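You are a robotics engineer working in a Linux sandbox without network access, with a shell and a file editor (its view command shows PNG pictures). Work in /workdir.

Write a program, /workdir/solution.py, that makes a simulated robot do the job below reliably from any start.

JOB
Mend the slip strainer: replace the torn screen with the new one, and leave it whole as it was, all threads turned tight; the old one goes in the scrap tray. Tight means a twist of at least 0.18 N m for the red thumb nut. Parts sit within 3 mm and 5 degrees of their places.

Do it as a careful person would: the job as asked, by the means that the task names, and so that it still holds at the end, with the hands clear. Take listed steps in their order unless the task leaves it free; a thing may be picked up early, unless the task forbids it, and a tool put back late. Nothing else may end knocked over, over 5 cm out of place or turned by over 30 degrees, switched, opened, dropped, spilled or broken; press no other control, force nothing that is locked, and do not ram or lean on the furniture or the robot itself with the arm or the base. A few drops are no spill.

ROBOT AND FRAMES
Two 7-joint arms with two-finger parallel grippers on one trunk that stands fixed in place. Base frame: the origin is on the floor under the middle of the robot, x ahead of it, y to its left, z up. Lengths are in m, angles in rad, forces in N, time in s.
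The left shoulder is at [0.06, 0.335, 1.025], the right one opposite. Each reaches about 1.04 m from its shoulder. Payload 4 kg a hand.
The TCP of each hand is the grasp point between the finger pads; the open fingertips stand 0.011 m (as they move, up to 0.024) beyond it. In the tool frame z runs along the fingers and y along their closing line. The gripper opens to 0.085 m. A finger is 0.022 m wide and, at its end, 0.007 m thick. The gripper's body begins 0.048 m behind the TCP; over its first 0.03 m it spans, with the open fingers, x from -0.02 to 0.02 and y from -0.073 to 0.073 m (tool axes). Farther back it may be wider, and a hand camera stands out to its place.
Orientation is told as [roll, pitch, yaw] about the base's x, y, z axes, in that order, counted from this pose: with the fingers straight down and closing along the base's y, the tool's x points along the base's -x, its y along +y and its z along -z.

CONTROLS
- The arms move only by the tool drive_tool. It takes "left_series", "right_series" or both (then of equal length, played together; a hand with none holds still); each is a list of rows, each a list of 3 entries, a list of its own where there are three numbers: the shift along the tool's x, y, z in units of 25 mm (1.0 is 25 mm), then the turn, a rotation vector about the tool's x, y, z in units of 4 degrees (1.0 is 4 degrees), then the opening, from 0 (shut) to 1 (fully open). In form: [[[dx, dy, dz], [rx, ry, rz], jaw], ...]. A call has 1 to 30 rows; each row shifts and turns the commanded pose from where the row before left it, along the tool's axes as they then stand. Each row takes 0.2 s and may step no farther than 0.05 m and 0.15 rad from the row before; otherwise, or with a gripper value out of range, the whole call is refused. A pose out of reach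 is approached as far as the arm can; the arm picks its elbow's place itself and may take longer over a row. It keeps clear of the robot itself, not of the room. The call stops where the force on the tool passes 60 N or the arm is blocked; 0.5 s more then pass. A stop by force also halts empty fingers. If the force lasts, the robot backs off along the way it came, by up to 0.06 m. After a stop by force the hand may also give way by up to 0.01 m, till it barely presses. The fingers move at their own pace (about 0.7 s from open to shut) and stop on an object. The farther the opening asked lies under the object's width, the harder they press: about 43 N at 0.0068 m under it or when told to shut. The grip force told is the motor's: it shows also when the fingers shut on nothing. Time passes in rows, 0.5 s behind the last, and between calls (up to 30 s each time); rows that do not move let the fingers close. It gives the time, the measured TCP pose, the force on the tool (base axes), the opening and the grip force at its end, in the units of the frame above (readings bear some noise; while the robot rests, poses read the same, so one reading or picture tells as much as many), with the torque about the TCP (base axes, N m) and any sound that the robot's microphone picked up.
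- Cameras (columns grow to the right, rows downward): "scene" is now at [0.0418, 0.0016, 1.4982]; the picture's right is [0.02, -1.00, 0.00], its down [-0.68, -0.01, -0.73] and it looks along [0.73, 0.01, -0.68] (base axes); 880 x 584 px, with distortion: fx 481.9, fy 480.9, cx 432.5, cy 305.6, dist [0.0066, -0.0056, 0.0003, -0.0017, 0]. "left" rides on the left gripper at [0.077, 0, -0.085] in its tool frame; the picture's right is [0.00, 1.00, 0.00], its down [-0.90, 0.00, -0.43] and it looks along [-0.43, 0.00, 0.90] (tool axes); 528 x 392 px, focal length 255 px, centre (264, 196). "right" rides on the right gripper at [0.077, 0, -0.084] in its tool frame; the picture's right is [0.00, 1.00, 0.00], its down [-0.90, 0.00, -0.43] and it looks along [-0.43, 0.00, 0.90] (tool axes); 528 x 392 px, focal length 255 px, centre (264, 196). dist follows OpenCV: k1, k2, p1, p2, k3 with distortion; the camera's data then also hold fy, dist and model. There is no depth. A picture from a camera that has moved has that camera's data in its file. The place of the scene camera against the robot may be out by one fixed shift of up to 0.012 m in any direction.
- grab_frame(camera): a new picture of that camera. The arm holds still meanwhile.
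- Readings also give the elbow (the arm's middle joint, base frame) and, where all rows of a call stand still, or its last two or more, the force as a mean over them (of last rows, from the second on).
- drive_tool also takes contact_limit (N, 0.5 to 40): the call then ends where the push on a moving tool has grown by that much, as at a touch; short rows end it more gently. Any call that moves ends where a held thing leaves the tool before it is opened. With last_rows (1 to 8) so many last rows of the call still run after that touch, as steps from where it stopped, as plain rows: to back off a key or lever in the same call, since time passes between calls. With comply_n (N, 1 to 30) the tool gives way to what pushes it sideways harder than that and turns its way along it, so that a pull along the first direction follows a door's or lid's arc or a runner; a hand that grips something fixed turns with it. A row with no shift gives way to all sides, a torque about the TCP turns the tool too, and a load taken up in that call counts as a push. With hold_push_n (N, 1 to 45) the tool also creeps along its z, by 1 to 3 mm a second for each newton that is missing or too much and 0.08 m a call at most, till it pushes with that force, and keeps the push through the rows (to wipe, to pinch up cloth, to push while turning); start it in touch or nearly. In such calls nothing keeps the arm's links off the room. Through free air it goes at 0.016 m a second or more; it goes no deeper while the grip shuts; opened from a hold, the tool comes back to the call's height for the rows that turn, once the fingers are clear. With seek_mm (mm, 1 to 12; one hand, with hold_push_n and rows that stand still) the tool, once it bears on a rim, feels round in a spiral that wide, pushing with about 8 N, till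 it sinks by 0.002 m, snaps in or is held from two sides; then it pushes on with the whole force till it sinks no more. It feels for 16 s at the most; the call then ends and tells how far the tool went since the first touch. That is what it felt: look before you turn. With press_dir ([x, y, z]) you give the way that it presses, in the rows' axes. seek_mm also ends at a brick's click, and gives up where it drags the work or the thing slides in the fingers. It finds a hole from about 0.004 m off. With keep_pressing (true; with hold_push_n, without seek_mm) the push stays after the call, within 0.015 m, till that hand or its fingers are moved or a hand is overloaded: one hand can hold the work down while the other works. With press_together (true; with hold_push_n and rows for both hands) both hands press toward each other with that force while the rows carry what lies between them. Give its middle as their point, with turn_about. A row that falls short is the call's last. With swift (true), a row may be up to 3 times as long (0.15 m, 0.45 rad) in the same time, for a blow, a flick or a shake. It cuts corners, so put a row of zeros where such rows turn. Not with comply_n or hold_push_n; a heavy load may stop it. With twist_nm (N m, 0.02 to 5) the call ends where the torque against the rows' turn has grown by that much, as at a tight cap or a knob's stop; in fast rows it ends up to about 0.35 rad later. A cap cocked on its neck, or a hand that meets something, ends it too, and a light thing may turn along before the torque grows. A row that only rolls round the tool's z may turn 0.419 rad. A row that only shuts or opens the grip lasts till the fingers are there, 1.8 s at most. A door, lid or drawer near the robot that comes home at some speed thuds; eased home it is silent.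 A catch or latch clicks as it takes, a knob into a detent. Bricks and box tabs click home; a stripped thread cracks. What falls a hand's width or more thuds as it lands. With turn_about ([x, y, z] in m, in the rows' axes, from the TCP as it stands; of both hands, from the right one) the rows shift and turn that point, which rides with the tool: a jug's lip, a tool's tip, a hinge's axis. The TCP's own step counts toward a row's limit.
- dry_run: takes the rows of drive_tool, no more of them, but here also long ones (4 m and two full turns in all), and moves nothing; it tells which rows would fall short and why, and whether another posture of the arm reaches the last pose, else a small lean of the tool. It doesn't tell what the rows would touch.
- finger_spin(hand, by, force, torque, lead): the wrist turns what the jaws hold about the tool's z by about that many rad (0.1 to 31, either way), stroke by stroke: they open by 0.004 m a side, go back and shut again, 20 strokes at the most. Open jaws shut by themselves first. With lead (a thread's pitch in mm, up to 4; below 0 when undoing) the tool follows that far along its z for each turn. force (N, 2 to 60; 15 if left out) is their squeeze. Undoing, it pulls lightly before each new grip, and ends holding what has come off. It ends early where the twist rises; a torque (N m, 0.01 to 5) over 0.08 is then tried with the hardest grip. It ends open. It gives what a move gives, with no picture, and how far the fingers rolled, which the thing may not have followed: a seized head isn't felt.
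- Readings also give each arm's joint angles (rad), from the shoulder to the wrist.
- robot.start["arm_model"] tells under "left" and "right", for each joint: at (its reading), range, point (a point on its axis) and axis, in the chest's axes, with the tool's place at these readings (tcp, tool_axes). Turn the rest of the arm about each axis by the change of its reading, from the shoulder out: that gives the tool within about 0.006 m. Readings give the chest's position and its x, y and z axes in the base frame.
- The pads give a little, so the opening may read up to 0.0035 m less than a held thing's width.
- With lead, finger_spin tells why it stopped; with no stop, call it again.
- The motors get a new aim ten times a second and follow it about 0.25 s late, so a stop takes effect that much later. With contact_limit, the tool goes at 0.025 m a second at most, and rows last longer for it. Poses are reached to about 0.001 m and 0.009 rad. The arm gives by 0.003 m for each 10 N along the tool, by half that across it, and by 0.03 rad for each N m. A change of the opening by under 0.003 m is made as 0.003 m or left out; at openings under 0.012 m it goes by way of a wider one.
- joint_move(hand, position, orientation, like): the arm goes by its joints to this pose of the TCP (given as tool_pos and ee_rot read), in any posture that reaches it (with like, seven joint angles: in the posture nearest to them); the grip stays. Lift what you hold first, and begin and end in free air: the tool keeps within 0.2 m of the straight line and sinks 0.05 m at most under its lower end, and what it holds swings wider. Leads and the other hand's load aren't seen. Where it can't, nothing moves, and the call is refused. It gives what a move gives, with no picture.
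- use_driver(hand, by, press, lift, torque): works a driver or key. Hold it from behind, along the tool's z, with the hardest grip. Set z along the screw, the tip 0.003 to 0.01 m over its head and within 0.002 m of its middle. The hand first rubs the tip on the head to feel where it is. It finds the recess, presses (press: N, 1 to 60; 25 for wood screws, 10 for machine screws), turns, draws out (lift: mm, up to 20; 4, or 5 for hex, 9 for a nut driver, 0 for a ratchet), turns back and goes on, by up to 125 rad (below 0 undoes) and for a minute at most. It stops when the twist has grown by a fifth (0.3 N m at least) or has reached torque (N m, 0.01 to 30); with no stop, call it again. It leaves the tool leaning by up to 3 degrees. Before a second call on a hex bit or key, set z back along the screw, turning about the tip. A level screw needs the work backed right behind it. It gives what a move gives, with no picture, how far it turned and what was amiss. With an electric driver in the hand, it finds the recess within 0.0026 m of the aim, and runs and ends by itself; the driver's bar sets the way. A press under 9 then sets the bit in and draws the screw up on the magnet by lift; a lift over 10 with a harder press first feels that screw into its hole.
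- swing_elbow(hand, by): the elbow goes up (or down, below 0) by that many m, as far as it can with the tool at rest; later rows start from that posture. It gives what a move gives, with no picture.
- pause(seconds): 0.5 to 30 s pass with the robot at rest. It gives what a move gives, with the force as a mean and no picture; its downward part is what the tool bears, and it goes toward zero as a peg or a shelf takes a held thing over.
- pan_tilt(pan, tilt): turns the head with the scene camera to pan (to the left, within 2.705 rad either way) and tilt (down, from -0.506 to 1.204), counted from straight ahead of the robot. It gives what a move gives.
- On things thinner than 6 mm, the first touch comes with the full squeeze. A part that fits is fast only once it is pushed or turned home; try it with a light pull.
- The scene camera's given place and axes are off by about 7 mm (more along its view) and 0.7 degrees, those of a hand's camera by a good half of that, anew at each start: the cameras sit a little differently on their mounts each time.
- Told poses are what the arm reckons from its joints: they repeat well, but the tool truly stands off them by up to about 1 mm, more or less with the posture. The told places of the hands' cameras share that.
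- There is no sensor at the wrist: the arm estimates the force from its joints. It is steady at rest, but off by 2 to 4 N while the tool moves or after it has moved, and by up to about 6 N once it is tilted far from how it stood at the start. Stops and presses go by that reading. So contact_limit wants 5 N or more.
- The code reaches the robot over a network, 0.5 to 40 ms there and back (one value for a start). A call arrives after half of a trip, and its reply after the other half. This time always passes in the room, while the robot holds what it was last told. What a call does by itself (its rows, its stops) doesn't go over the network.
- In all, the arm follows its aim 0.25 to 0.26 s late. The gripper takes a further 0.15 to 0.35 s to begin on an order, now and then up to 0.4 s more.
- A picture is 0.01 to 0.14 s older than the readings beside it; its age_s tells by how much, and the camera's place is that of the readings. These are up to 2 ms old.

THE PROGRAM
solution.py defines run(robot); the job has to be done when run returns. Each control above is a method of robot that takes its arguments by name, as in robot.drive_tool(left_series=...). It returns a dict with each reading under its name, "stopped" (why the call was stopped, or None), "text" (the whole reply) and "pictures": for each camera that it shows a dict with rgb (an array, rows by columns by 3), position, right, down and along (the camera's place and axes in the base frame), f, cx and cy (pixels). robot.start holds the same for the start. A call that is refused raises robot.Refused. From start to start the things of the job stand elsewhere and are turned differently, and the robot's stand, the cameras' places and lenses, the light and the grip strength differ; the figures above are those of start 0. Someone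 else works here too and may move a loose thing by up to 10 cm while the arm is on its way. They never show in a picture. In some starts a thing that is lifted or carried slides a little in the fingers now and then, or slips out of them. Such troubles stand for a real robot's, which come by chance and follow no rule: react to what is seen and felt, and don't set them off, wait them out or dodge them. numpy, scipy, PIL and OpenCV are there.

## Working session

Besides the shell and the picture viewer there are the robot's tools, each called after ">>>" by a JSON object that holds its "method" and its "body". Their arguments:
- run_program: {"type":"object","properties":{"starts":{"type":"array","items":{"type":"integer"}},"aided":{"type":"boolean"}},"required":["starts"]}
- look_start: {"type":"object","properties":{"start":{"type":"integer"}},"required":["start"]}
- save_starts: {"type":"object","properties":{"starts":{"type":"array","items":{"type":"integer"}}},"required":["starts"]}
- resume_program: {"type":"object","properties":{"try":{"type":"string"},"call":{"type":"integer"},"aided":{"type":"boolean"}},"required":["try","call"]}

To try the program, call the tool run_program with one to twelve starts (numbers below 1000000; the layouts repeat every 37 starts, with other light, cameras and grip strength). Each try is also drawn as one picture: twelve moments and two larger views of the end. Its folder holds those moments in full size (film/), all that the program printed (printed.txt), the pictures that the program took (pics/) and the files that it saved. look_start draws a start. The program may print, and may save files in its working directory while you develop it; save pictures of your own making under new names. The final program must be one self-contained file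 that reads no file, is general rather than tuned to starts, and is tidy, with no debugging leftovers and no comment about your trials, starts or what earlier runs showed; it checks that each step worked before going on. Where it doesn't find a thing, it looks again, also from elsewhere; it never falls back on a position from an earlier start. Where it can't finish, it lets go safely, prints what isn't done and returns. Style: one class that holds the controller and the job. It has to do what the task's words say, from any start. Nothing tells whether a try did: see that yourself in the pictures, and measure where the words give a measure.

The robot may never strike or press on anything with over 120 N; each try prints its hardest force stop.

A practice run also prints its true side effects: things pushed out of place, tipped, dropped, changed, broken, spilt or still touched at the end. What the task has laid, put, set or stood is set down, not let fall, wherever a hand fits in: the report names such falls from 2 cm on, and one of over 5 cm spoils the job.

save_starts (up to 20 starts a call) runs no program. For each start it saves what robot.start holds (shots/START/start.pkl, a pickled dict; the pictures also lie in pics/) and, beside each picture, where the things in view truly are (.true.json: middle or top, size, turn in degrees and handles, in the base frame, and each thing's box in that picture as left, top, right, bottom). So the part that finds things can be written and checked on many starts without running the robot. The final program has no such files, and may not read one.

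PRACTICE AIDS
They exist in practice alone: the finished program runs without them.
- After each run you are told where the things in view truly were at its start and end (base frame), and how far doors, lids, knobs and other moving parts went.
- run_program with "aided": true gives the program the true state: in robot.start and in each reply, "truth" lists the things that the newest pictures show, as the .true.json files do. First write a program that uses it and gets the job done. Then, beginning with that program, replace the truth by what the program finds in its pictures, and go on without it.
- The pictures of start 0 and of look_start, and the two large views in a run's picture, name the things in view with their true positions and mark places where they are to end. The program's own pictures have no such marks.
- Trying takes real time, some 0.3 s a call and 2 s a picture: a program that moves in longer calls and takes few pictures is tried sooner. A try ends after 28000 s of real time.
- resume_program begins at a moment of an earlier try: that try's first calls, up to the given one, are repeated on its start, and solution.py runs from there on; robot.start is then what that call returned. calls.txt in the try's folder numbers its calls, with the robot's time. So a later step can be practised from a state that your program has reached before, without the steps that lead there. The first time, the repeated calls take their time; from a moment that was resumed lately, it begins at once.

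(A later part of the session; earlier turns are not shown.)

>>> {"method": "run_program", "body": {"starts": [2012,2013,2014,2015,2016,2017,2018,2019,2020,2021,2022,2023]}}

```text
start 2012: the program ran to its end; ended at 1464 s after 432 calls; force stops 0; side effects: none; picture: runs/036_start2012/film.png
truly, at the start (base frame, m): strainer stand middle [0.682, -0.047, 0.811], turned -94.0 degrees; new screen middle [0.749, 0.168, 0.76], turned 7.0 degrees; brush bridge middle [0.682, -0.047, 0.853], turned -94.0 degrees; red thumb nut middle [0.687, 0.038, 0.876], turned -94.0 degrees; red thumb nut middle [0.676, -0.132, 0.876], turned -94.0 degrees; torn screen middle [0.682, -0.047, 0.827], turned -94.0 degrees; mend scrap top [0.7, -0.278, 0.744], turned -90.0 degrees; scrap tray middle [0.7, -0.278, 0.754], turned -90.0 degrees; square rod middle [0.655, 0.274, 0.781], turned -90.0 degrees; square rod middle [0.655, 0.31, 0.781], turned -90.0 degrees; square rod middle [0.655, 0.346, 0.781], turned -90.0 degrees
truly, at the end (base frame, m): strainer stand middle [0.682, -0.047, 0.811], turned -94.0 degrees; new screen middle [0.682, -0.047, 0.827], turned -57.0 degrees; brush bridge middle [0.682, -0.046, 0.853], turned -94.0 degrees; red thumb nut middle [0.687, 0.038, 0.876], turned 161.0 degrees; red thumb nut middle [0.676, -0.132, 0.876], turned -59.0 degrees; torn screen middle [0.7, -0.277, 0.764], turned -104.0 degrees; mend scrap top [0.7, -0.278, 0.744], turned -90.0 degrees
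The strainer is mended and the torn screen lies in the scrap tray.

start 2013: the program ran to its end; ended at 1441 s after 437 calls; force stops 0; side effects: none; picture: runs/036_start2013/film.png
truly, at the start (base frame, m): strainer stand middle [0.62, 0.105, 0.811], turned -92.0 degrees; new screen middle [0.788, 0.207, 0.76], turned -144.0 degrees; brush bridge middle [0.62, 0.105, 0.853], turned -92.0 degrees; red thumb nut middle [0.622, 0.19, 0.876], turned -92.0 degrees; red thumb nut middle [0.617, 0.021, 0.876], turned -92.0 degrees; torn screen middle [0.62, 0.105, 0.827], turned -92.0 degrees; mend scrap top [0.7, -0.178, 0.744], turned -90.0 degrees
truly, at the end (base frame, m): strainer stand middle [0.62, 0.105, 0.811], turned -91.0 degrees; new screen middle [0.62, 0.106, 0.827], turned -145.0 degrees; brush bridge middle [0.62, 0.105, 0.853], turned -92.0 degrees; red thumb nut middle [0.622, 0.19, 0.876], turned -17.0 degrees; red thumb nut middle [0.617, 0.021, 0.876], turned -65.0 degrees; torn screen middle [0.701, -0.177, 0.764], turned -121.0 degrees; mend scrap top [0.7, -0.178, 0.744], turned -90.0 degrees; square rod middle [0.655, 0.446, 0.781], turned -90.0 degrees; square rod middle [0.655, 0.41, 0.781], turned -90.0 degrees
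The strainer is mended and the torn screen lies in the scrap tray.

start 2014: the program ran to its end; ended at 1408 s after 434 calls; force stops 0; side effects: none; picture: runs/036_start2014/film.png
truly, at the start (base frame, m): strainer stand middle [0.596, 0.223, 0.811], turned -85.0 degrees; new screen middle [0.767, 0.253, 0.76], turned 81.0 degrees; brush bridge middle [0.596, 0.223, 0.853], turned -85.0 degrees; red thumb nut middle [0.588, 0.308, 0.876], turned -85.0 degrees; red thumb nut middle [0.603, 0.138, 0.876], turned -85.0 degrees; torn screen middle [0.596, 0.223, 0.827], turned -85.0 degrees; mend scrap top [0.654, -0.051, 0.744], turned -145.0 degrees; square rod middle [0.605, 0.424, 0.781], turned -90.0 degrees; square rod middle [0.605, 0.46, 0.781], turned -90.0 degrees; scrap tray middle [0.654, -0.051, 0.754], turned -145.0 degrees; square rod middle [0.605, 0.496, 0.781], turned -90.0 degrees; rod block middle [0.605, 0.46, 0.752], turned -90.0 degrees
truly, at the end (base frame, m): strainer stand middle [0.595, 0.223, 0.811], turned -85.0 degrees; new screen middle [0.596, 0.223, 0.827], turned 86.0 degrees; brush bridge middle [0.595, 0.222, 0.853], turned -85.0 degrees; red thumb nut middle [0.588, 0.307, 0.876], turned 145.0 degrees; red thumb nut middle [0.603, 0.138, 0.876], turned 30.0 degrees; torn screen middle [0.662, -0.05, 0.764], turned -130.0 degrees; mend scrap top [0.654, -0.051, 0.744], turned -145.0 degrees; square rod middle [0.605, 0.496, 0.781], turned -90.0 degrees; square rod middle [0.605, 0.46, 0.781], turned -90.0 degrees; square rod middle [0.605, 0.424, 0.781], turned -90.0 degrees; rod block middle [0.605, 0.46, 0.752], turned -90.0 degrees
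The strainer is mended and the torn screen lies in the scrap tray.

start 2015: the program ran to its end; ended at 1540 s after 457 calls; force stops 0; side effects: none; picture: runs/036_start2015/film.png
truly, at the start (base frame, m): strainer stand middle [0.666, 0.057, 0.811], turned -86.0 degrees; new screen middle [0.832, 0.039, 0.76], turned 113.0 degrees; brush bridge middle [0.666, 0.057, 0.853], turned -86.0 degrees; red thumb nut middle [0.66, 0.142, 0.876], turned -86.0 degrees; red thumb nut middle [0.672, -0.027, 0.876], turned -86.0 degrees; torn screen middle [0.666, 0.057, 0.827], turned -86.0 degrees; mend scrap top [0.688, -0.206, 0.744], turned 110.0 degrees; square rod middle [0.655, 0.274, 0.781], turned -90.0 degrees; square rod middle [0.655, 0.31, 0.781], turned -90.0 degrees; square rod middle [0.655, 0.346, 0.781], turned -90.0 degrees; rod block middle [0.655, 0.31, 0.752], turned -90.0 degrees
truly, at the end (base frame, m): strainer stand middle [0.666, 0.058, 0.811], turned -86.0 degrees; new screen middle [0.665, 0.058, 0.827], turned 120.0 degrees; brush bridge middle [0.666, 0.057, 0.853], turned -86.0 degrees; red thumb nut middle [0.66, 0.142, 0.876], turned 3.0 degrees; red thumb nut middle [0.672, -0.027, 0.876], turned -122.0 degrees; torn screen middle [0.688, -0.206, 0.764], turned -100.0 degrees; mend scrap top [0.688, -0.206, 0.744], turned 110.0 degrees
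The strainer is mended and the torn screen lies in the scrap tray.

start 2016: the program ran to its end; ended at 1424 s after 424 calls; force stops 0; side effects: none; picture: runs/036_start2016/film.png
truly, at the start (base frame, m): strainer stand middle [0.644, 0.16, 0.811], turned -97.0 degrees; new screen middle [0.813, 0.134, 0.76], turned 173.0 degrees; brush bridge middle [0.644, 0.16, 0.853], turned -97.0 degrees; red thumb nut middle [0.654, 0.244, 0.876], turned -97.0 degrees; red thumb nut middle [0.634, 0.075, 0.876], turned -97.0 degrees; torn screen middle [0.644, 0.16, 0.827], turned -97.0 degrees; mend scrap top [0.7, -0.128, 0.744], turned -90.0 degrees; scrap tray middle [0.7, -0.128, 0.754], turned -90.0 degrees; square rod middle [0.655, 0.424, 0.781], turned -90.0 degrees; square rod middle [0.655, 0.46, 0.781], turned -90.0 degrees
truly, at the end (base frame, m): strainer stand middle [0.644, 0.16, 0.811], turned -97.0 degrees; new screen middle [0.644, 0.16, 0.827], turned 146.0 degrees; brush bridge middle [0.644, 0.16, 0.853], turned -97.0 degrees; red thumb nut middle [0.653, 0.244, 0.876], turned -43.0 degrees; red thumb nut middle [0.634, 0.075, 0.876], turned -91.0 degrees; torn screen middle [0.7, -0.128, 0.764], turned -95.0 degrees; mend scrap top [0.7, -0.128, 0.744], turned -90.0 degrees; square rod middle [0.655, 0.496, 0.781], turned -90.0 degrees; square rod middle [0.655, 0.46, 0.781], turned -90.0 degrees; square rod middle [0.655, 0.424, 0.781], turned -90.0 degrees; rod block middle [0.655, 0.46, 0.752], turned -90.0 degrees
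The strainer is mended and the torn screen lies in the scrap tray.

start 2017: the program ran to its end; ended at 1471 s after 439 calls; force stops 0; side effects: none; picture: runs/036_start2017/film.png
truly, at the start (base frame, m): strainer stand middle [0.652, 0.095, 0.811], turned -94.0 degrees; new screen middle [0.817, 0.024, 0.76], turned -26.0 degrees; brush bridge middle [0.652, 0.095, 0.853], turned -94.0 degrees; red thumb nut middle [0.658, 0.179, 0.876], turned -94.0 degrees; red thumb nut middle [0.647, 0.01, 0.876], turned -94.0 degrees; torn screen middle [0.652, 0.095, 0.827], turned -94.0 degrees; mend scrap top [0.718, -0.168, 0.744], turned 84.0 degrees; square rod middle [0.655, 0.274, 0.781], turned -90.0 degrees; square rod middle [0.655, 0.31, 0.781], turned -90.0 degrees; square rod middle [0.655, 0.346, 0.781], turned -90.0 degrees; rod block middle [0.655, 0.31, 0.752], turned -90.0 degrees; upturned bud vase middle [0.795, 0.31, 0.799], turned -90.0 degrees; bisque collar middle [0.795, 0.31, 0.755], turned -90.0 degrees; scrap tray middle [0.718, -0.168, 0.754], turned 84.0 degrees
truly, at the end (base frame, m): strainer stand middle [0.652, 0.095, 0.811], turned -94.0 degrees; new screen middle [0.652, 0.094, 0.827], turned -25.0 degrees; brush bridge middle [0.652, 0.094, 0.853], turned -94.0 degrees; red thumb nut middle [0.657, 0.18, 0.876], turned -71.0 degrees; red thumb nut middle [0.647, 0.01, 0.876], turned -71.0 degrees; torn screen middle [0.719, -0.168, 0.764], turned -100.0 degrees; mend scrap top [0.718, -0.168, 0.744], turned 84.0 degrees
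The strainer is mended and the torn screen lies in the scrap tray.

start 2018: the program ran to its end; ended at 1424 s after 440 calls; force stops 0; side effects: none; picture: runs/036_start2018/film.png
truly, at the start (base frame, m): strainer stand middle [0.67, 0.2, 0.811], turned -90.0 degrees; new screen middle [0.831, 0.092, 0.76], turned -92.0 degrees; brush bridge middle [0.67, 0.2, 0.853], turned -90.0 degrees; red thumb nut middle [0.67, 0.285, 0.876], turned -90.0 degrees; red thumb nut middle [0.671, 0.115, 0.876], turned -90.0 degrees; torn screen middle [0.67, 0.2, 0.827], turned -90.0 degrees; mend scrap top [0.642, -0.106, 0.744], turned -89.0 degrees; scrap tray middle [0.642, -0.106, 0.754], turned -89.0 degrees
truly, at the end (base frame, m): strainer stand middle [0.67, 0.2, 0.811], turned -90.0 degrees; new screen middle [0.67, 0.199, 0.827], turned -118.0 degrees; brush bridge middle [0.67, 0.199, 0.853], turned -89.0 degrees; red thumb nut middle [0.669, 0.285, 0.876], turned -31.0 degrees; red thumb nut middle [0.671, 0.115, 0.876], turned 30.0 degrees; torn screen middle [0.641, -0.106, 0.764], turned -164.0 degrees; mend scrap top [0.642, -0.106, 0.744], turned -89.0 degrees; square rod middle [0.655, 0.446, 0.781], turned -90.0 degrees; square rod middle [0.655, 0.41, 0.781], turned -90.0 degrees
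The strainer is mended and the torn screen lies in the scrap tray.

start 2019: the program ran to its end; ended at 1457 s after 435 calls; force stops 0; side effects: none; picture: runs/036_start2019/film.png
truly, at the start (base frame, m): strainer stand middle [0.693, -0.015, 0.811], turned -95.0 degrees; new screen middle [0.717, 0.236, 0.76], turned 168.0 degrees; brush bridge middle [0.693, -0.015, 0.853], turned -95.0 degrees; red thumb nut middle [0.701, 0.07, 0.876], turned -95.0 degrees; red thumb nut middle [0.685, -0.1, 0.876], turned -95.0 degrees; torn screen middle [0.693, -0.015, 0.827], turned -95.0 degrees; mend scrap top [0.65, -0.228, 0.744], turned -90.0 degrees; square rod middle [0.605, 0.324, 0.781], turned -90.0 degrees; square rod middle [0.605, 0.36, 0.781], turned -90.0 degrees; square rod middle [0.605, 0.396, 0.781], turned -90.0 degrees; rod block middle [0.605, 0.36, 0.752], turned -90.0 degrees
truly, at the end (base frame, m): strainer stand middle [0.693, -0.015, 0.811], turned -95.0 degrees; new screen middle [0.693, -0.015, 0.827], turned 103.0 degrees; brush bridge middle [0.693, -0.014, 0.853], turned -95.0 degrees; red thumb nut middle [0.7, 0.07, 0.876], turned -68.0 degrees; red thumb nut middle [0.685, -0.1, 0.876], turned -82.0 degrees; torn screen middle [0.649, -0.229, 0.764], turned -60.0 degrees; mend scrap top [0.65, -0.228, 0.744], turned -90.0 degrees; square rod middle [0.605, 0.396, 0.781], turned -90.0 degrees; square rod middle [0.605, 0.36, 0.781], turned -90.0 degrees; rod block middle [0.605, 0.36, 0.752], turned -90.0 degrees; square rod middle [0.605, 0.324, 0.781], turned -90.0 degrees
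The strainer is mended and the torn screen lies in the scrap tray.

start 2020: the program ran to its end; ended at 1430 s after 434 calls; force stops 0; side effects: none; picture: runs/036_start2020/film.png
truly, at the start (base frame, m): strainer stand middle [0.591, 0.127, 0.811], turned -80.0 degrees; new screen middle [0.818, 0.257, 0.76], turned 94.0 degrees; brush bridge middle [0.591, 0.127, 0.853], turned -80.0 degrees; red thumb nut middle [0.576, 0.21, 0.876], turned -80.0 degrees; red thumb nut middle [0.605, 0.043, 0.876], turned -80.0 degrees; torn screen middle [0.591, 0.127, 0.827], turned -80.0 degrees; mend scrap top [0.673, -0.125, 0.744], turned -89.0 degrees; scrap tray middle [0.673, -0.125, 0.754], turned -89.0 degrees; square rod middle [0.605, 0.374, 0.781], turned -90.0 degrees; square rod middle [0.605, 0.41, 0.781], turned -90.0 degrees
truly, at the end (base frame, m): strainer stand middle [0.591, 0.127, 0.811], turned -80.0 degrees; new screen middle [0.592, 0.127, 0.827], turned 84.0 degrees; brush bridge middle [0.591, 0.126, 0.853], turned -81.0 degrees; red thumb nut middle [0.576, 0.21, 0.876], turned 8.0 degrees; red thumb nut middle [0.605, 0.043, 0.876], turned -28.0 degrees; torn screen middle [0.674, -0.124, 0.764], turned -119.0 degrees; mend scrap top [0.673, -0.125, 0.744], turned -89.0 degrees; square rod middle [0.605, 0.446, 0.781], turned -90.0 degrees; square rod middle [0.605, 0.41, 0.781], turned -90.0 degrees; square rod middle [0.605, 0.374, 0.781], turned -90.0 degrees; rod block middle [0.605, 0.41, 0.752], turned -90.0 degrees
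The strainer is mended and the torn screen lies in the scrap tray.

start 2021: the program ran to its end; ended at 1494 s after 438 calls; force stops 0; side effects: none; picture: runs/036_start2021/film.png
truly, at the start (base frame, m): strainer stand middle [0.602, -0.04, 0.811], turned -87.0 degrees; new screen middle [0.794, 0.075, 0.76], turned 178.0 degrees; brush bridge middle [0.602, -0.04, 0.853], turned -87.0 degrees; red thumb nut middle [0.596, 0.045, 0.876], turned -87.0 degrees; red thumb nut middle [0.607, -0.125, 0.876], turned -87.0 degrees; torn screen middle [0.602, -0.04, 0.827], turned -87.0 degrees; mend scrap top [0.65, -0.278, 0.744], turned -90.0 degrees; square rod middle [0.605, 0.274, 0.781], turned -90.0 degrees; square rod middle [0.605, 0.31, 0.781], turned -90.0 degrees; square rod middle [0.605, 0.346, 0.781], turned -90.0 degrees; rod block middle [0.605, 0.31, 0.752], turned -90.0 degrees; scrap tray middle [0.65, -0.278, 0.754], turned -90.0 degrees; upturned bud vase middle [0.745, 0.31, 0.799], turned -90.0 degrees
truly, at the end (base frame, m): strainer stand middle [0.601, -0.04, 0.811], turned -86.0 degrees; new screen middle [0.602, -0.041, 0.827], turned 175.0 degrees; brush bridge middle [0.602, -0.04, 0.853], turned -87.0 degrees; red thumb nut middle [0.596, 0.045, 0.876], turned -51.0 degrees; red thumb nut middle [0.606, -0.125, 0.876], turned 82.0 degrees; torn screen middle [0.657, -0.283, 0.764], turned -89.0 degrees; mend scrap top [0.65, -0.278, 0.744], turned -90.0 degrees; square rod middle [0.605, 0.346, 0.781], turned -90.0 degrees
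The strainer is mended and the torn screen lies in the scrap tray.

start 2022: the program ran to its end; ended at 793 s after 193 calls; force stops 0; side effects: mend nut on the floor; picture: runs/036_start2022/film.png
truly, at the start (base frame, m): strainer stand middle [0.635, 0.076, 0.811], turned -86.0 degrees; new screen middle [0.809, 0.143, 0.76], turned 135.0 degrees; brush bridge middle [0.635, 0.076, 0.853], turned -86.0 degrees; red thumb nut middle [0.629, 0.16, 0.876], turned -86.0 degrees; red thumb nut middle [0.64, -0.009, 0.876], turned -86.0 degrees; torn screen middle [0.635, 0.076, 0.827], turned -86.0 degrees; mend scrap top [0.7, -0.178, 0.744], turned -90.0 degrees; square rod middle [0.655, 0.374, 0.781], turned -90.0 degrees; scrap tray middle [0.7, -0.178, 0.754], turned -90.0 degrees; square rod middle [0.655, 0.41, 0.781], turned -90.0 degrees
truly, at the end (base frame, m): strainer stand middle [0.635, 0.076, 0.811], turned -86.0 degrees; new screen middle [0.809, 0.143, 0.76], turned 135.0 degrees; brush bridge middle [0.635, 0.076, 0.853], turned -86.0 degrees; red thumb nut middle [0.59, 0.24, 0.748], turned 60.0 degrees; red thumb nut middle [0.395, -0.208, 0.008], turned 163.0 degrees; torn screen middle [0.635, 0.076, 0.827], turned -86.0 degrees; mend scrap top [0.7, -0.178, 0.744], turned -90.0 degrees; square rod middle [0.655, 0.446, 0.781], turned -90.0 degrees; square rod middle [0.655, 0.41, 0.781], turned -90.0 degrees
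Trying again: the second thumb nut slipped out of the fingers.
Stopped: the second thumb nut is nowhere to be seen. Not done: torn screen into the scrap tray; new screen into the strainer; brush bridge back on; first thumb nut tight; second thumb nut tight.

start 2023: the program ran to its end; ended at 1455 s after 433 calls; force stops 0; side effects: none; picture: runs/036_start2023/film.png
truly, at the start (base frame, m): strainer stand middle [0.664, 0.077, 0.811], turned -96.0 degrees; new screen middle [0.845, 0.093, 0.76], turned -22.0 degrees; brush bridge middle [0.664, 0.077, 0.853], turned -96.0 degrees; red thumb nut middle [0.672, 0.162, 0.876], turned -96.0 degrees; red thumb nut middle [0.656, -0.008, 0.876], turned -96.0 degrees; torn screen middle [0.664, 0.077, 0.827], turned -96.0 degrees; mend scrap top [0.716, -0.17, 0.744], turned 51.0 degrees; square rod middle [0.655, 0.324, 0.781], turned -90.0 degrees; square rod middle [0.655, 0.36, 0.781], turned -90.0 degrees; square rod middle [0.655, 0.396, 0.781], turned -90.0 degrees; rod block middle [0.655, 0.36, 0.752], turned -90.0 degrees; upturned bud vase middle [0.795, 0.36, 0.799], turned -90.0 degrees; bisque collar middle [0.795, 0.36, 0.755], turned -90.0 degrees; scrap tray middle [0.716, -0.17, 0.754], turned 51.0 degrees
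truly, at the end (base frame, m): strainer stand middle [0.664, 0.077, 0.811], turned -96.0 degrees; new screen middle [0.664, 0.076, 0.827], turned -34.0 degrees; brush bridge middle [0.664, 0.077, 0.853], turned -96.0 degrees; red thumb nut middle [0.672, 0.162, 0.876], turned -41.0 degrees; red thumb nut middle [0.655, -0.008, 0.876], turned -74.0 degrees; torn screen middle [0.716, -0.17, 0.764], turned -119.0 degrees; mend scrap top [0.716, -0.17, 0.744], turned 51.0 degrees; square rod middle [0.655, 0.396, 0.781], turned -90.0 degrees
The strainer is mended and the torn screen lies in the scrap tray.
```

```bash
cd /workdir; ls runs/036_start2022 runs/036_start2022/pics | head -90 | tr '\n' ' '; echo; sed -n 84,112p runs/036_start2022/calls.txt | cut -c1-260
```

```text
runs/036_start2022: calls.txt film film.png pics printed.txt solution.py  runs/036_start2022/pics: 000_left.json 000_left.png 000_right.json 000_right.png 000_scene.json 000_scene.png 008_scene.json 008_scene.png 013_left.json 013_left.png 015_left.json 015_left.png 018_left.json 018_left.png 020_left.json 020_left.png 029_right.json 029_right.png 032_right.json 032_right.png 034_right.json 034_right.png 037_right.json 037_right.png 046_left.json 046_left.png 053_left.json 053_left.png 061_left.json 061_left.png 069_left.json 069_left.png 078_left.json 078_left.png 081_left.json 081_left.png 084_left.json 084_left.png 089_left.json 089_left.png 093_left.json 093_left.png 096_left.json 096_left.png 101_left.json 101_left.png 107_left.json 107_left.png 114_left.json 114_left.png 122_left.json 122_left.png 131_left.json 131_left.png 133_left.json 133_left.png 142_right.json 142_right.png 144_right.json 144_right.png 147_right.json 147_right.png 149_right.json 149_right.png 151_right.json 151_right.png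 153_right.json 153_right.png 155_right.json 155_right.png 158_right.json 158_right.png 160_right.json 160_right.png 162_right.json 162_right.png 164_right.json 164_right.png 166_right.json 166_right.png 169_right.json 
84 351.9 s drive_tool
85 353.0 s drive_tool
86 353.1 s grab_frame
87 354.3 s drive_tool
88 355.4 s drive_tool
89 356.6 s drive_tool
90 419.4 s finger_spin
91 425.6 s drive_tool
92 425.6 s grab_frame
93 426.9 s drive_tool
94 428.0 s drive_tool
95 429.1 s drive_tool
96 430.2 s drive_tool
97 507.9 s finger_spin
98 514.1 s drive_tool
99 514.1 s grab_frame
100 515.4 s drive_tool
101 516.1 s drive_tool
102 517.2 s drive_tool
103 518.3 s drive_tool
104 577.4 s finger_spin
105 578.9 s drive_tool
106 580.6 s drive_tool
107 580.6 s grab_frame
108 587.6 s drive_tool
109 587.7 s grab_frame
110 589.6 s drive_tool
111 593.6 s drive_tool
112 596.9 s drive_tool
```

View /workdir/runs/036_start2022/film.png

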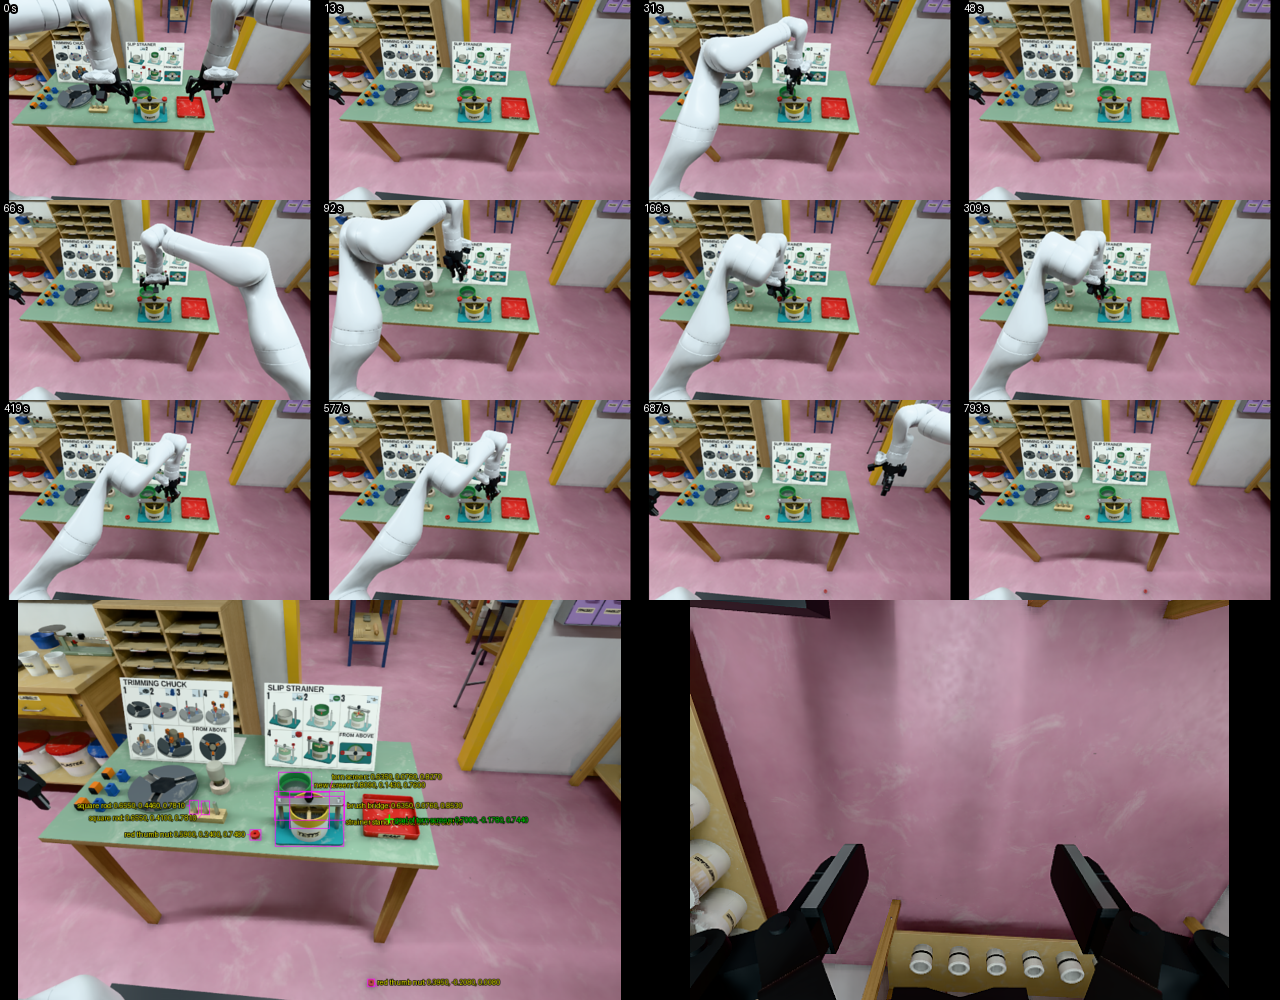

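```bash
cd /workdir; for s in 033_start1097 034_start1110 034_start1112; do echo == $s; awk '/has come off/{f=1} f&&/^ *#|choose_goal/{print} /= set_down/{f=0; if(++n==2) exit}' runs/$s/log.txt | sed 's/  */ /g; s/stopped in row.*//; s/F \[[^]]*\]//' | cut -c1-150; done
```

```text
== 033_start1097
 #52 finger l {'by': -31, 'force': 30, 'torque': 0.6, 'lead': -1.25} t 301 [0.629 0.1613 0.9053] [-0.01 0. -0.25]  w 0.0285 j7 -2.86 it has come off i
 #53 drive_ l5 t 302 [0.6289 0.1613 0.9051] [-0.01 0. -0.25]  w 0.0285 j7 -2.86 
 #54 drive_ l6 t 304 [0.6291 0.161 0.9234] [-0.01 0. -0.25]  w 0.0285 j7 -2.87 
 #55 look left (pic 13)
 = choose_goal table [0.5900 0.2400 0.7480 y60 l0.0] (0.4s)
 #56 drive_ l30 t 311 [0.6005 0.2216 0.9234] [-0.01 0.01 2.35]  w 0.0285 j7 0.49 
 #57 drive_ l12 t 314 [0.5907 0.241 0.9231] [-0. 0.01 1.12]  w 0.0285 j7 1.61 
 #58 look left (pic 14)
 #59 drive_ l11 t 317 [0.5905 0.2407 0.8028] [-0.02 0.01 1.11]  w 0.0285 j7 1.55 
 #60 look left (pic 15)
 #61 drive_ l3 t 318 [0.5906 0.2407 0.8029] [-0.02 0.01 1.11]  w 0.0285 j7 1.55 
 #62 drive_ l6 {'contact_limit': 8} t 320 [0.5898 0.2406 0.777 ] [-0.02 0. 1.11]  w 0.0285 j7 1.52 
 #63 drive_ l3 t 321 [0.5899 0.2408 0.7768] [-0.01 0.01 1.1 ]  w 0.0285 j7 1.54 
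 #64 drive_ l3 t 322 [0.5898 0.2407 0.7768] [-0.02 -0. 1.11]  w 0.0285 j7 1.52 
 #65 look left (pic 16)
 #66 drive_ l3 t 323 [0.5908 0.241 0.7767] [-0.01 0.01 1.11]  w 0.0285 j7 1.53 
 #67 drive_ l14 {'contact_limit': 6} t 326 [0.5902 0.2411 0.7644] [-0.01 0.01 1.11]  w 0.0285 j7 1.52 
 #68 look left (pic 17)
 #98 finger l {'by': -31, 'force': 30, 'torque': 0.6, 'lead': -1.25} t 565 [ 0.6409 -0.0086 0.9068] [ 0. -0.01 -0.84]  w 0.0278 j7 -2.69 it has come o
 #99 drive_ l5 t 567 [ 0.6408 -0.0086 0.9067] [ 0. -0.01 -0.84]  w 0.0278 j7 -2.69 
 #100 drive_ l6 t 568 [ 0.6412 -0.0089 0.9248] [ 0. -0.01 -0.84]  w 0.0278 j7 -2.71 
 #101 look left (pic 23)
 = choose_goal table [0.5800 -0.1100 0.7480 y0 l0.0] (0.4s)
 #102 drive_ l30 t 576 [ 0.5997 -0.0775 0.9253] [-0. -0.01 1.72]  w 0.0278 j7 0.73 
 #103 drive_ l16 t 579 [ 0.5811 -0.1105 0.9245] [-0. -0.02 -0.01]  w 0.0278 j7 2.35 
 #104 look left (pic 24)
 #105 drive_ l11 t 582 [ 0.58 -0.1089 0.7899] [ 0. -0.01 -0.01]  w 0.0278 j7 2.29 
 #106 look left (pic 25)
 #107 drive_ l3 t 584 [ 0.5813 -0.1101 0.7907] [ 0. -0.01 -0.01]  w 0.0278 j7 2.30 
 #108 drive_ l3 {'contact_limit': 8} t 585 [ 0.5816 -0.1101 0.7769] [ 0.01 -0. -0.01]  w 0.0278 j7 2.30 
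 #109 drive_ l3 t 586 [ 0.5815 -0.1101 0.7779] [ 0. -0.01 -0.01]  w 0.0278 j7 2.29 
 #110 drive_ l3 t 587 [ 0.5816 -0.1094 0.7766] [ 0. -0.01 -0.01]  w 0.0278 j7 2.30 
 #111 look left (pic 26)
 #112 drive_ l3 t 588 [ 0.5813 -0.1103 0.7767] [ 0. -0.02 -0. ]  w 0.0278 j7 2.28 
 #113 drive_ l3 t 589 [ 0.5822 -0.1102 0.7764] [ 0. -0.02 -0. ]  w 0.0278 j7 2.28 
 #114 drive_ l14 {'contact_limit': 6} t 592 [ 0.5831 -0.1098 0.7654] [ 0. -0.02 0. ]  w 0.0278 j7 2.27 
 #115 look left (pic 27)
== 034_start1110
 #53 finger l {'by': -31, 'force': 30, 'torque': 0.6, 'lead': -1.25} t 302 [0.5979 0.1314 0.9051] [-0.01 -0.01 -0.32]  w 0.0275 j7 -2.83 it has come o
 #54 drive_ l5 t 303 [0.5979 0.1314 0.905 ] [-0.01 -0.01 -0.32]  w 0.0275 j7 -2.83 
 #55 drive_ l6 t 305 [0.5983 0.1313 0.9233] [-0.01 -0.01 -0.32]  w 0.0275 j7 -2.84 
 #56 look left (pic 13)
 = choose_goal table [0.5300 0.2400 0.7480 y45 l0.0] (0.5s)
 #57 drive_ l27 t 312 [0.5566 0.1963 0.9236] [-0.01 -0. 2.88]  w 0.0275 j7 -0.05 
 #58 look left (pic 14)
 #59 drive_ l9 t 314 [0.5566 0.196 0.8257] [-0.01 -0.01 2.89]  w 0.0275 j7 -0.07 
 #60 drive_ l19 t 319 [0.5297 0.2413 0.8265] [-0.01 -0.01 0.79]  w 0.0275 j7 1.69 
 #61 look left (pic 15)
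 #62 drive_ l5 t 320 [0.529 0.2402 0.7898] [-0.01 -0. 0.79]  w 0.0275 j7 1.66 
 #63 look left (pic 16)
 #64 drive_ l3 t 322 [0.5303 0.2416 0.7901] [-0.01 -0.02 0.8 ]  w 0.0275 j7 1.64 
 #65 drive_ l3 {'contact_limit': 8} t 323 [0.5299 0.2409 0.7758] [-0.02 -0.01 0.79]  w 0.0275 j7 1.64 
 #66 drive_ l3 t 324 [0.5308 0.2411 0.7768] [-0.02 -0.01 0.79]  w 0.0275 j7 1.64 
 #67 drive_ l3 t 325 [0.5297 0.2413 0.7761] [-0. -0.01 0.8 ]  w 0.0275 j7 1.63 
 #68 look left (pic 17)
 #69 drive_ l3 t 326 [0.5303 0.2417 0.7769] [-0.02 -0.01 0.79]  w 0.0275 j7 1.64 
 #70 drive_ l14 {'contact_limit': 6} t 329 [0.5302 0.2414 0.7646] [-0.02 -0.01 0.79]  w 0.0275 j7 1.62 
 #71 look left (pic 18)
 #102 finger r {'by': -31, 'force': 30, 'torque': 0.6, 'lead': -1.25} t 579 [ 0.6 -0.0389 0.9054] [0. 0. 0.45]  w 0.0301 j7 2.78 it has come off its t
 #103 drive_ r5 t 581 [ 0.6 -0.0389 0.9053] [0. 0. 0.45]  w 0.0301 j7 2.78 
 #104 drive_ r6 t 583 [ 0.5999 -0.0389 0.9236] [0. 0. 0.45]  w 0.0301 j7 2.79 
 #105 look right (pic 24)
 = choose_goal table [0.7000 -0.0900 0.7480 y75 l0.0] (0.5s)
 #106 drive_ r30 t 590 [ 0.6728 -0.0759 0.9238] [-0. 0. 3.04]  w 0.0301 j7 -0.49 
 #107 drive_ r13 t 593 [ 0.6997 -0.0889 0.9237] [-0. 0.01 1.68]  w 0.0301 j7 -1.77 
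 #108 look right (pic 25)
 #109 drive_ r11 t 596 [ 0.6999 -0.0892 0.7909] [-0. 0.01 1.68]  w 0.0288 j7 -1.74 
 #110 look right (pic 26)
== 034_start1112
 #57 finger l {'by': -31, 'force': 30, 'torque': 0.6, 'lead': -1.25} t 305 [0.6362 0.012 0.906 ] [-0. -0. -0.64]  w 0.0289 j7 -2.83 it has come off it
 #58 drive_ l5 t 306 [0.6362 0.012 0.9058] [-0. -0. -0.64]  w 0.0289 j7 -2.83 
 #59 drive_ l6 t 308 [0.636 0.012 0.924] [-0. -0. -0.64]  w 0.0289 j7 -2.84 
 #60 look left (pic 13)
 = choose_goal table [0.5800 -0.0600 0.7480 y0 l0.0] (0.4s)
 #61 drive_ l30 t 315 [ 0.6004 -0.0331 0.9243] [ 0. -0.02 1.96]  w 0.0289 j7 0.52 
 #62 drive_ l19 t 319 [ 0.5798 -0.0595 0.9236] [ 0.01 -0.02 -0.13]  w 0.0289 j7 2.41 
 #63 look left (pic 14)
 #64 drive_ l11 t 322 [ 0.5791 -0.0603 0.8027] [-0. -0.02 -0.14]  w 0.0289 j7 2.37 
 #65 look left (pic 15)
 #66 drive_ l3 t 323 [ 0.579 -0.0599 0.8017] [ 0. 0. -0.12]  w 0.0289 j7 2.36 
 #67 drive_ l5 {'contact_limit': 8} t 325 [ 0.5804 -0.0585 0.7794] [-0.01 0.01 -0.12]  w 0.0289 j7 2.37 
 #68 drive_ l3 t 326 [ 0.5788 -0.0605 0.7787] [ 0. 0.01 -0.12]  w 0.0289 j7 2.36 
 #69 drive_ l3 t 327 [ 0.5798 -0.0596 0.7803] [ 0. 0. -0.12]  w 0.0289 j7 2.36 
 #70 look left (pic 16)
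 #71 drive_ l3 t 328 [ 0.58 -0.0604 0.7781] [-0.01 -0.02 -0.14]  w 0.0289 j7 2.36 
 #72 drive_ l3 t 329 [ 0.581 -0.059 0.777] [-0.01 -0.02 -0.14]  w 0.0289 j7 2.36 
 #73 drive_ l13 {'contact_limit': 6} t 332 [ 0.5814 -0.0596 0.7656] [ 0. -0.02 -0.13]  w 0.0289 j7 2.35 
 #74 look left (pic 17)
 #106 finger l {'by': -31, 'force': 30, 'torque': 0.6, 'lead': -1.25} t 561 [0.6617 0.18 0.9055] [ 0. 0. -0.38]  w 0.0281 j7 -2.74 it has come off its
 #107 drive_ l5 t 562 [0.6617 0.18 0.9052] [ 0. 0.01 -0.38]  w 0.0281 j7 -2.74 
 #108 drive_ l6 t 564 [0.6621 0.1796 0.9237] [ 0. 0. -0.38]  w 0.0281 j7 -2.75 
 #109 look left (pic 23)
 = choose_goal table [0.5900 0.3300 0.7480 y-120 l0.0] (0.5s)
 #110 drive_ l8 t 567 [0.634 0.2384 0.9237] [-0. 0.01 -1.06]  w 0.0281 j7 -2.02 
 #111 look left (pic 24)
 #112 drive_ l10 t 570 [0.6349 0.238 0.8179] [ 0. 0.01 -1.06]  w 0.0281 j7 -1.98 
 #113 drive_ l6 t 571 [0.6143 0.2804 0.8179] [-0. 0.01 -1.56]  w 0.0281 j7 -1.48 
 #114 look left (pic 25)
 #115 drive_ l4 t 573 [0.6146 0.2805 0.7922] [-0. 0.01 -1.56]  w 0.0281 j7 -1.47 
 #116 drive_ l7 t 575 [0.5902 0.3299 0.7918] [ 0. 0.02 -2.15]  w 0.0281 j7 -0.90 
 #117 look left (pic 26)
 #118 drive_ l3 t 576 [0.5892 0.3308 0.792 ] [-0. 0.02 -2.15]  w 0.0281 j7 -0.91 
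 #119 drive_ l3 {'contact_limit': 8} t 577 [0.5897 0.3292 0.7783] [-0.01 0.02 -2.15]  w 0.0281 j7 -0.91 
 #120 drive_ l3 t 578 [0.5892 0.3304 0.7789] [-0.01 0.03 -2.15]  w 0.0281 j7 -0.91 
 #121 drive_ l3 t 579 [0.5904 0.3293 0.7786] [-0.01 0.03 -2.15]  w 0.0281 j7 -0.91 
 #122 look left (pic 27)
 #123 drive_ l3 t 580 [0.5893 0.3297 0.779 ] [-0. 0.02 -2.15]  w 0.0281 j7 -0.91 
 #124 drive_ l14 {'contact_limit': 6} t 584 [0.59 0.3302 0.7652] [-0. 0.02 -2.15]  w 0.0281 j7 -0.90 
 #125 look left (pic 28)
```

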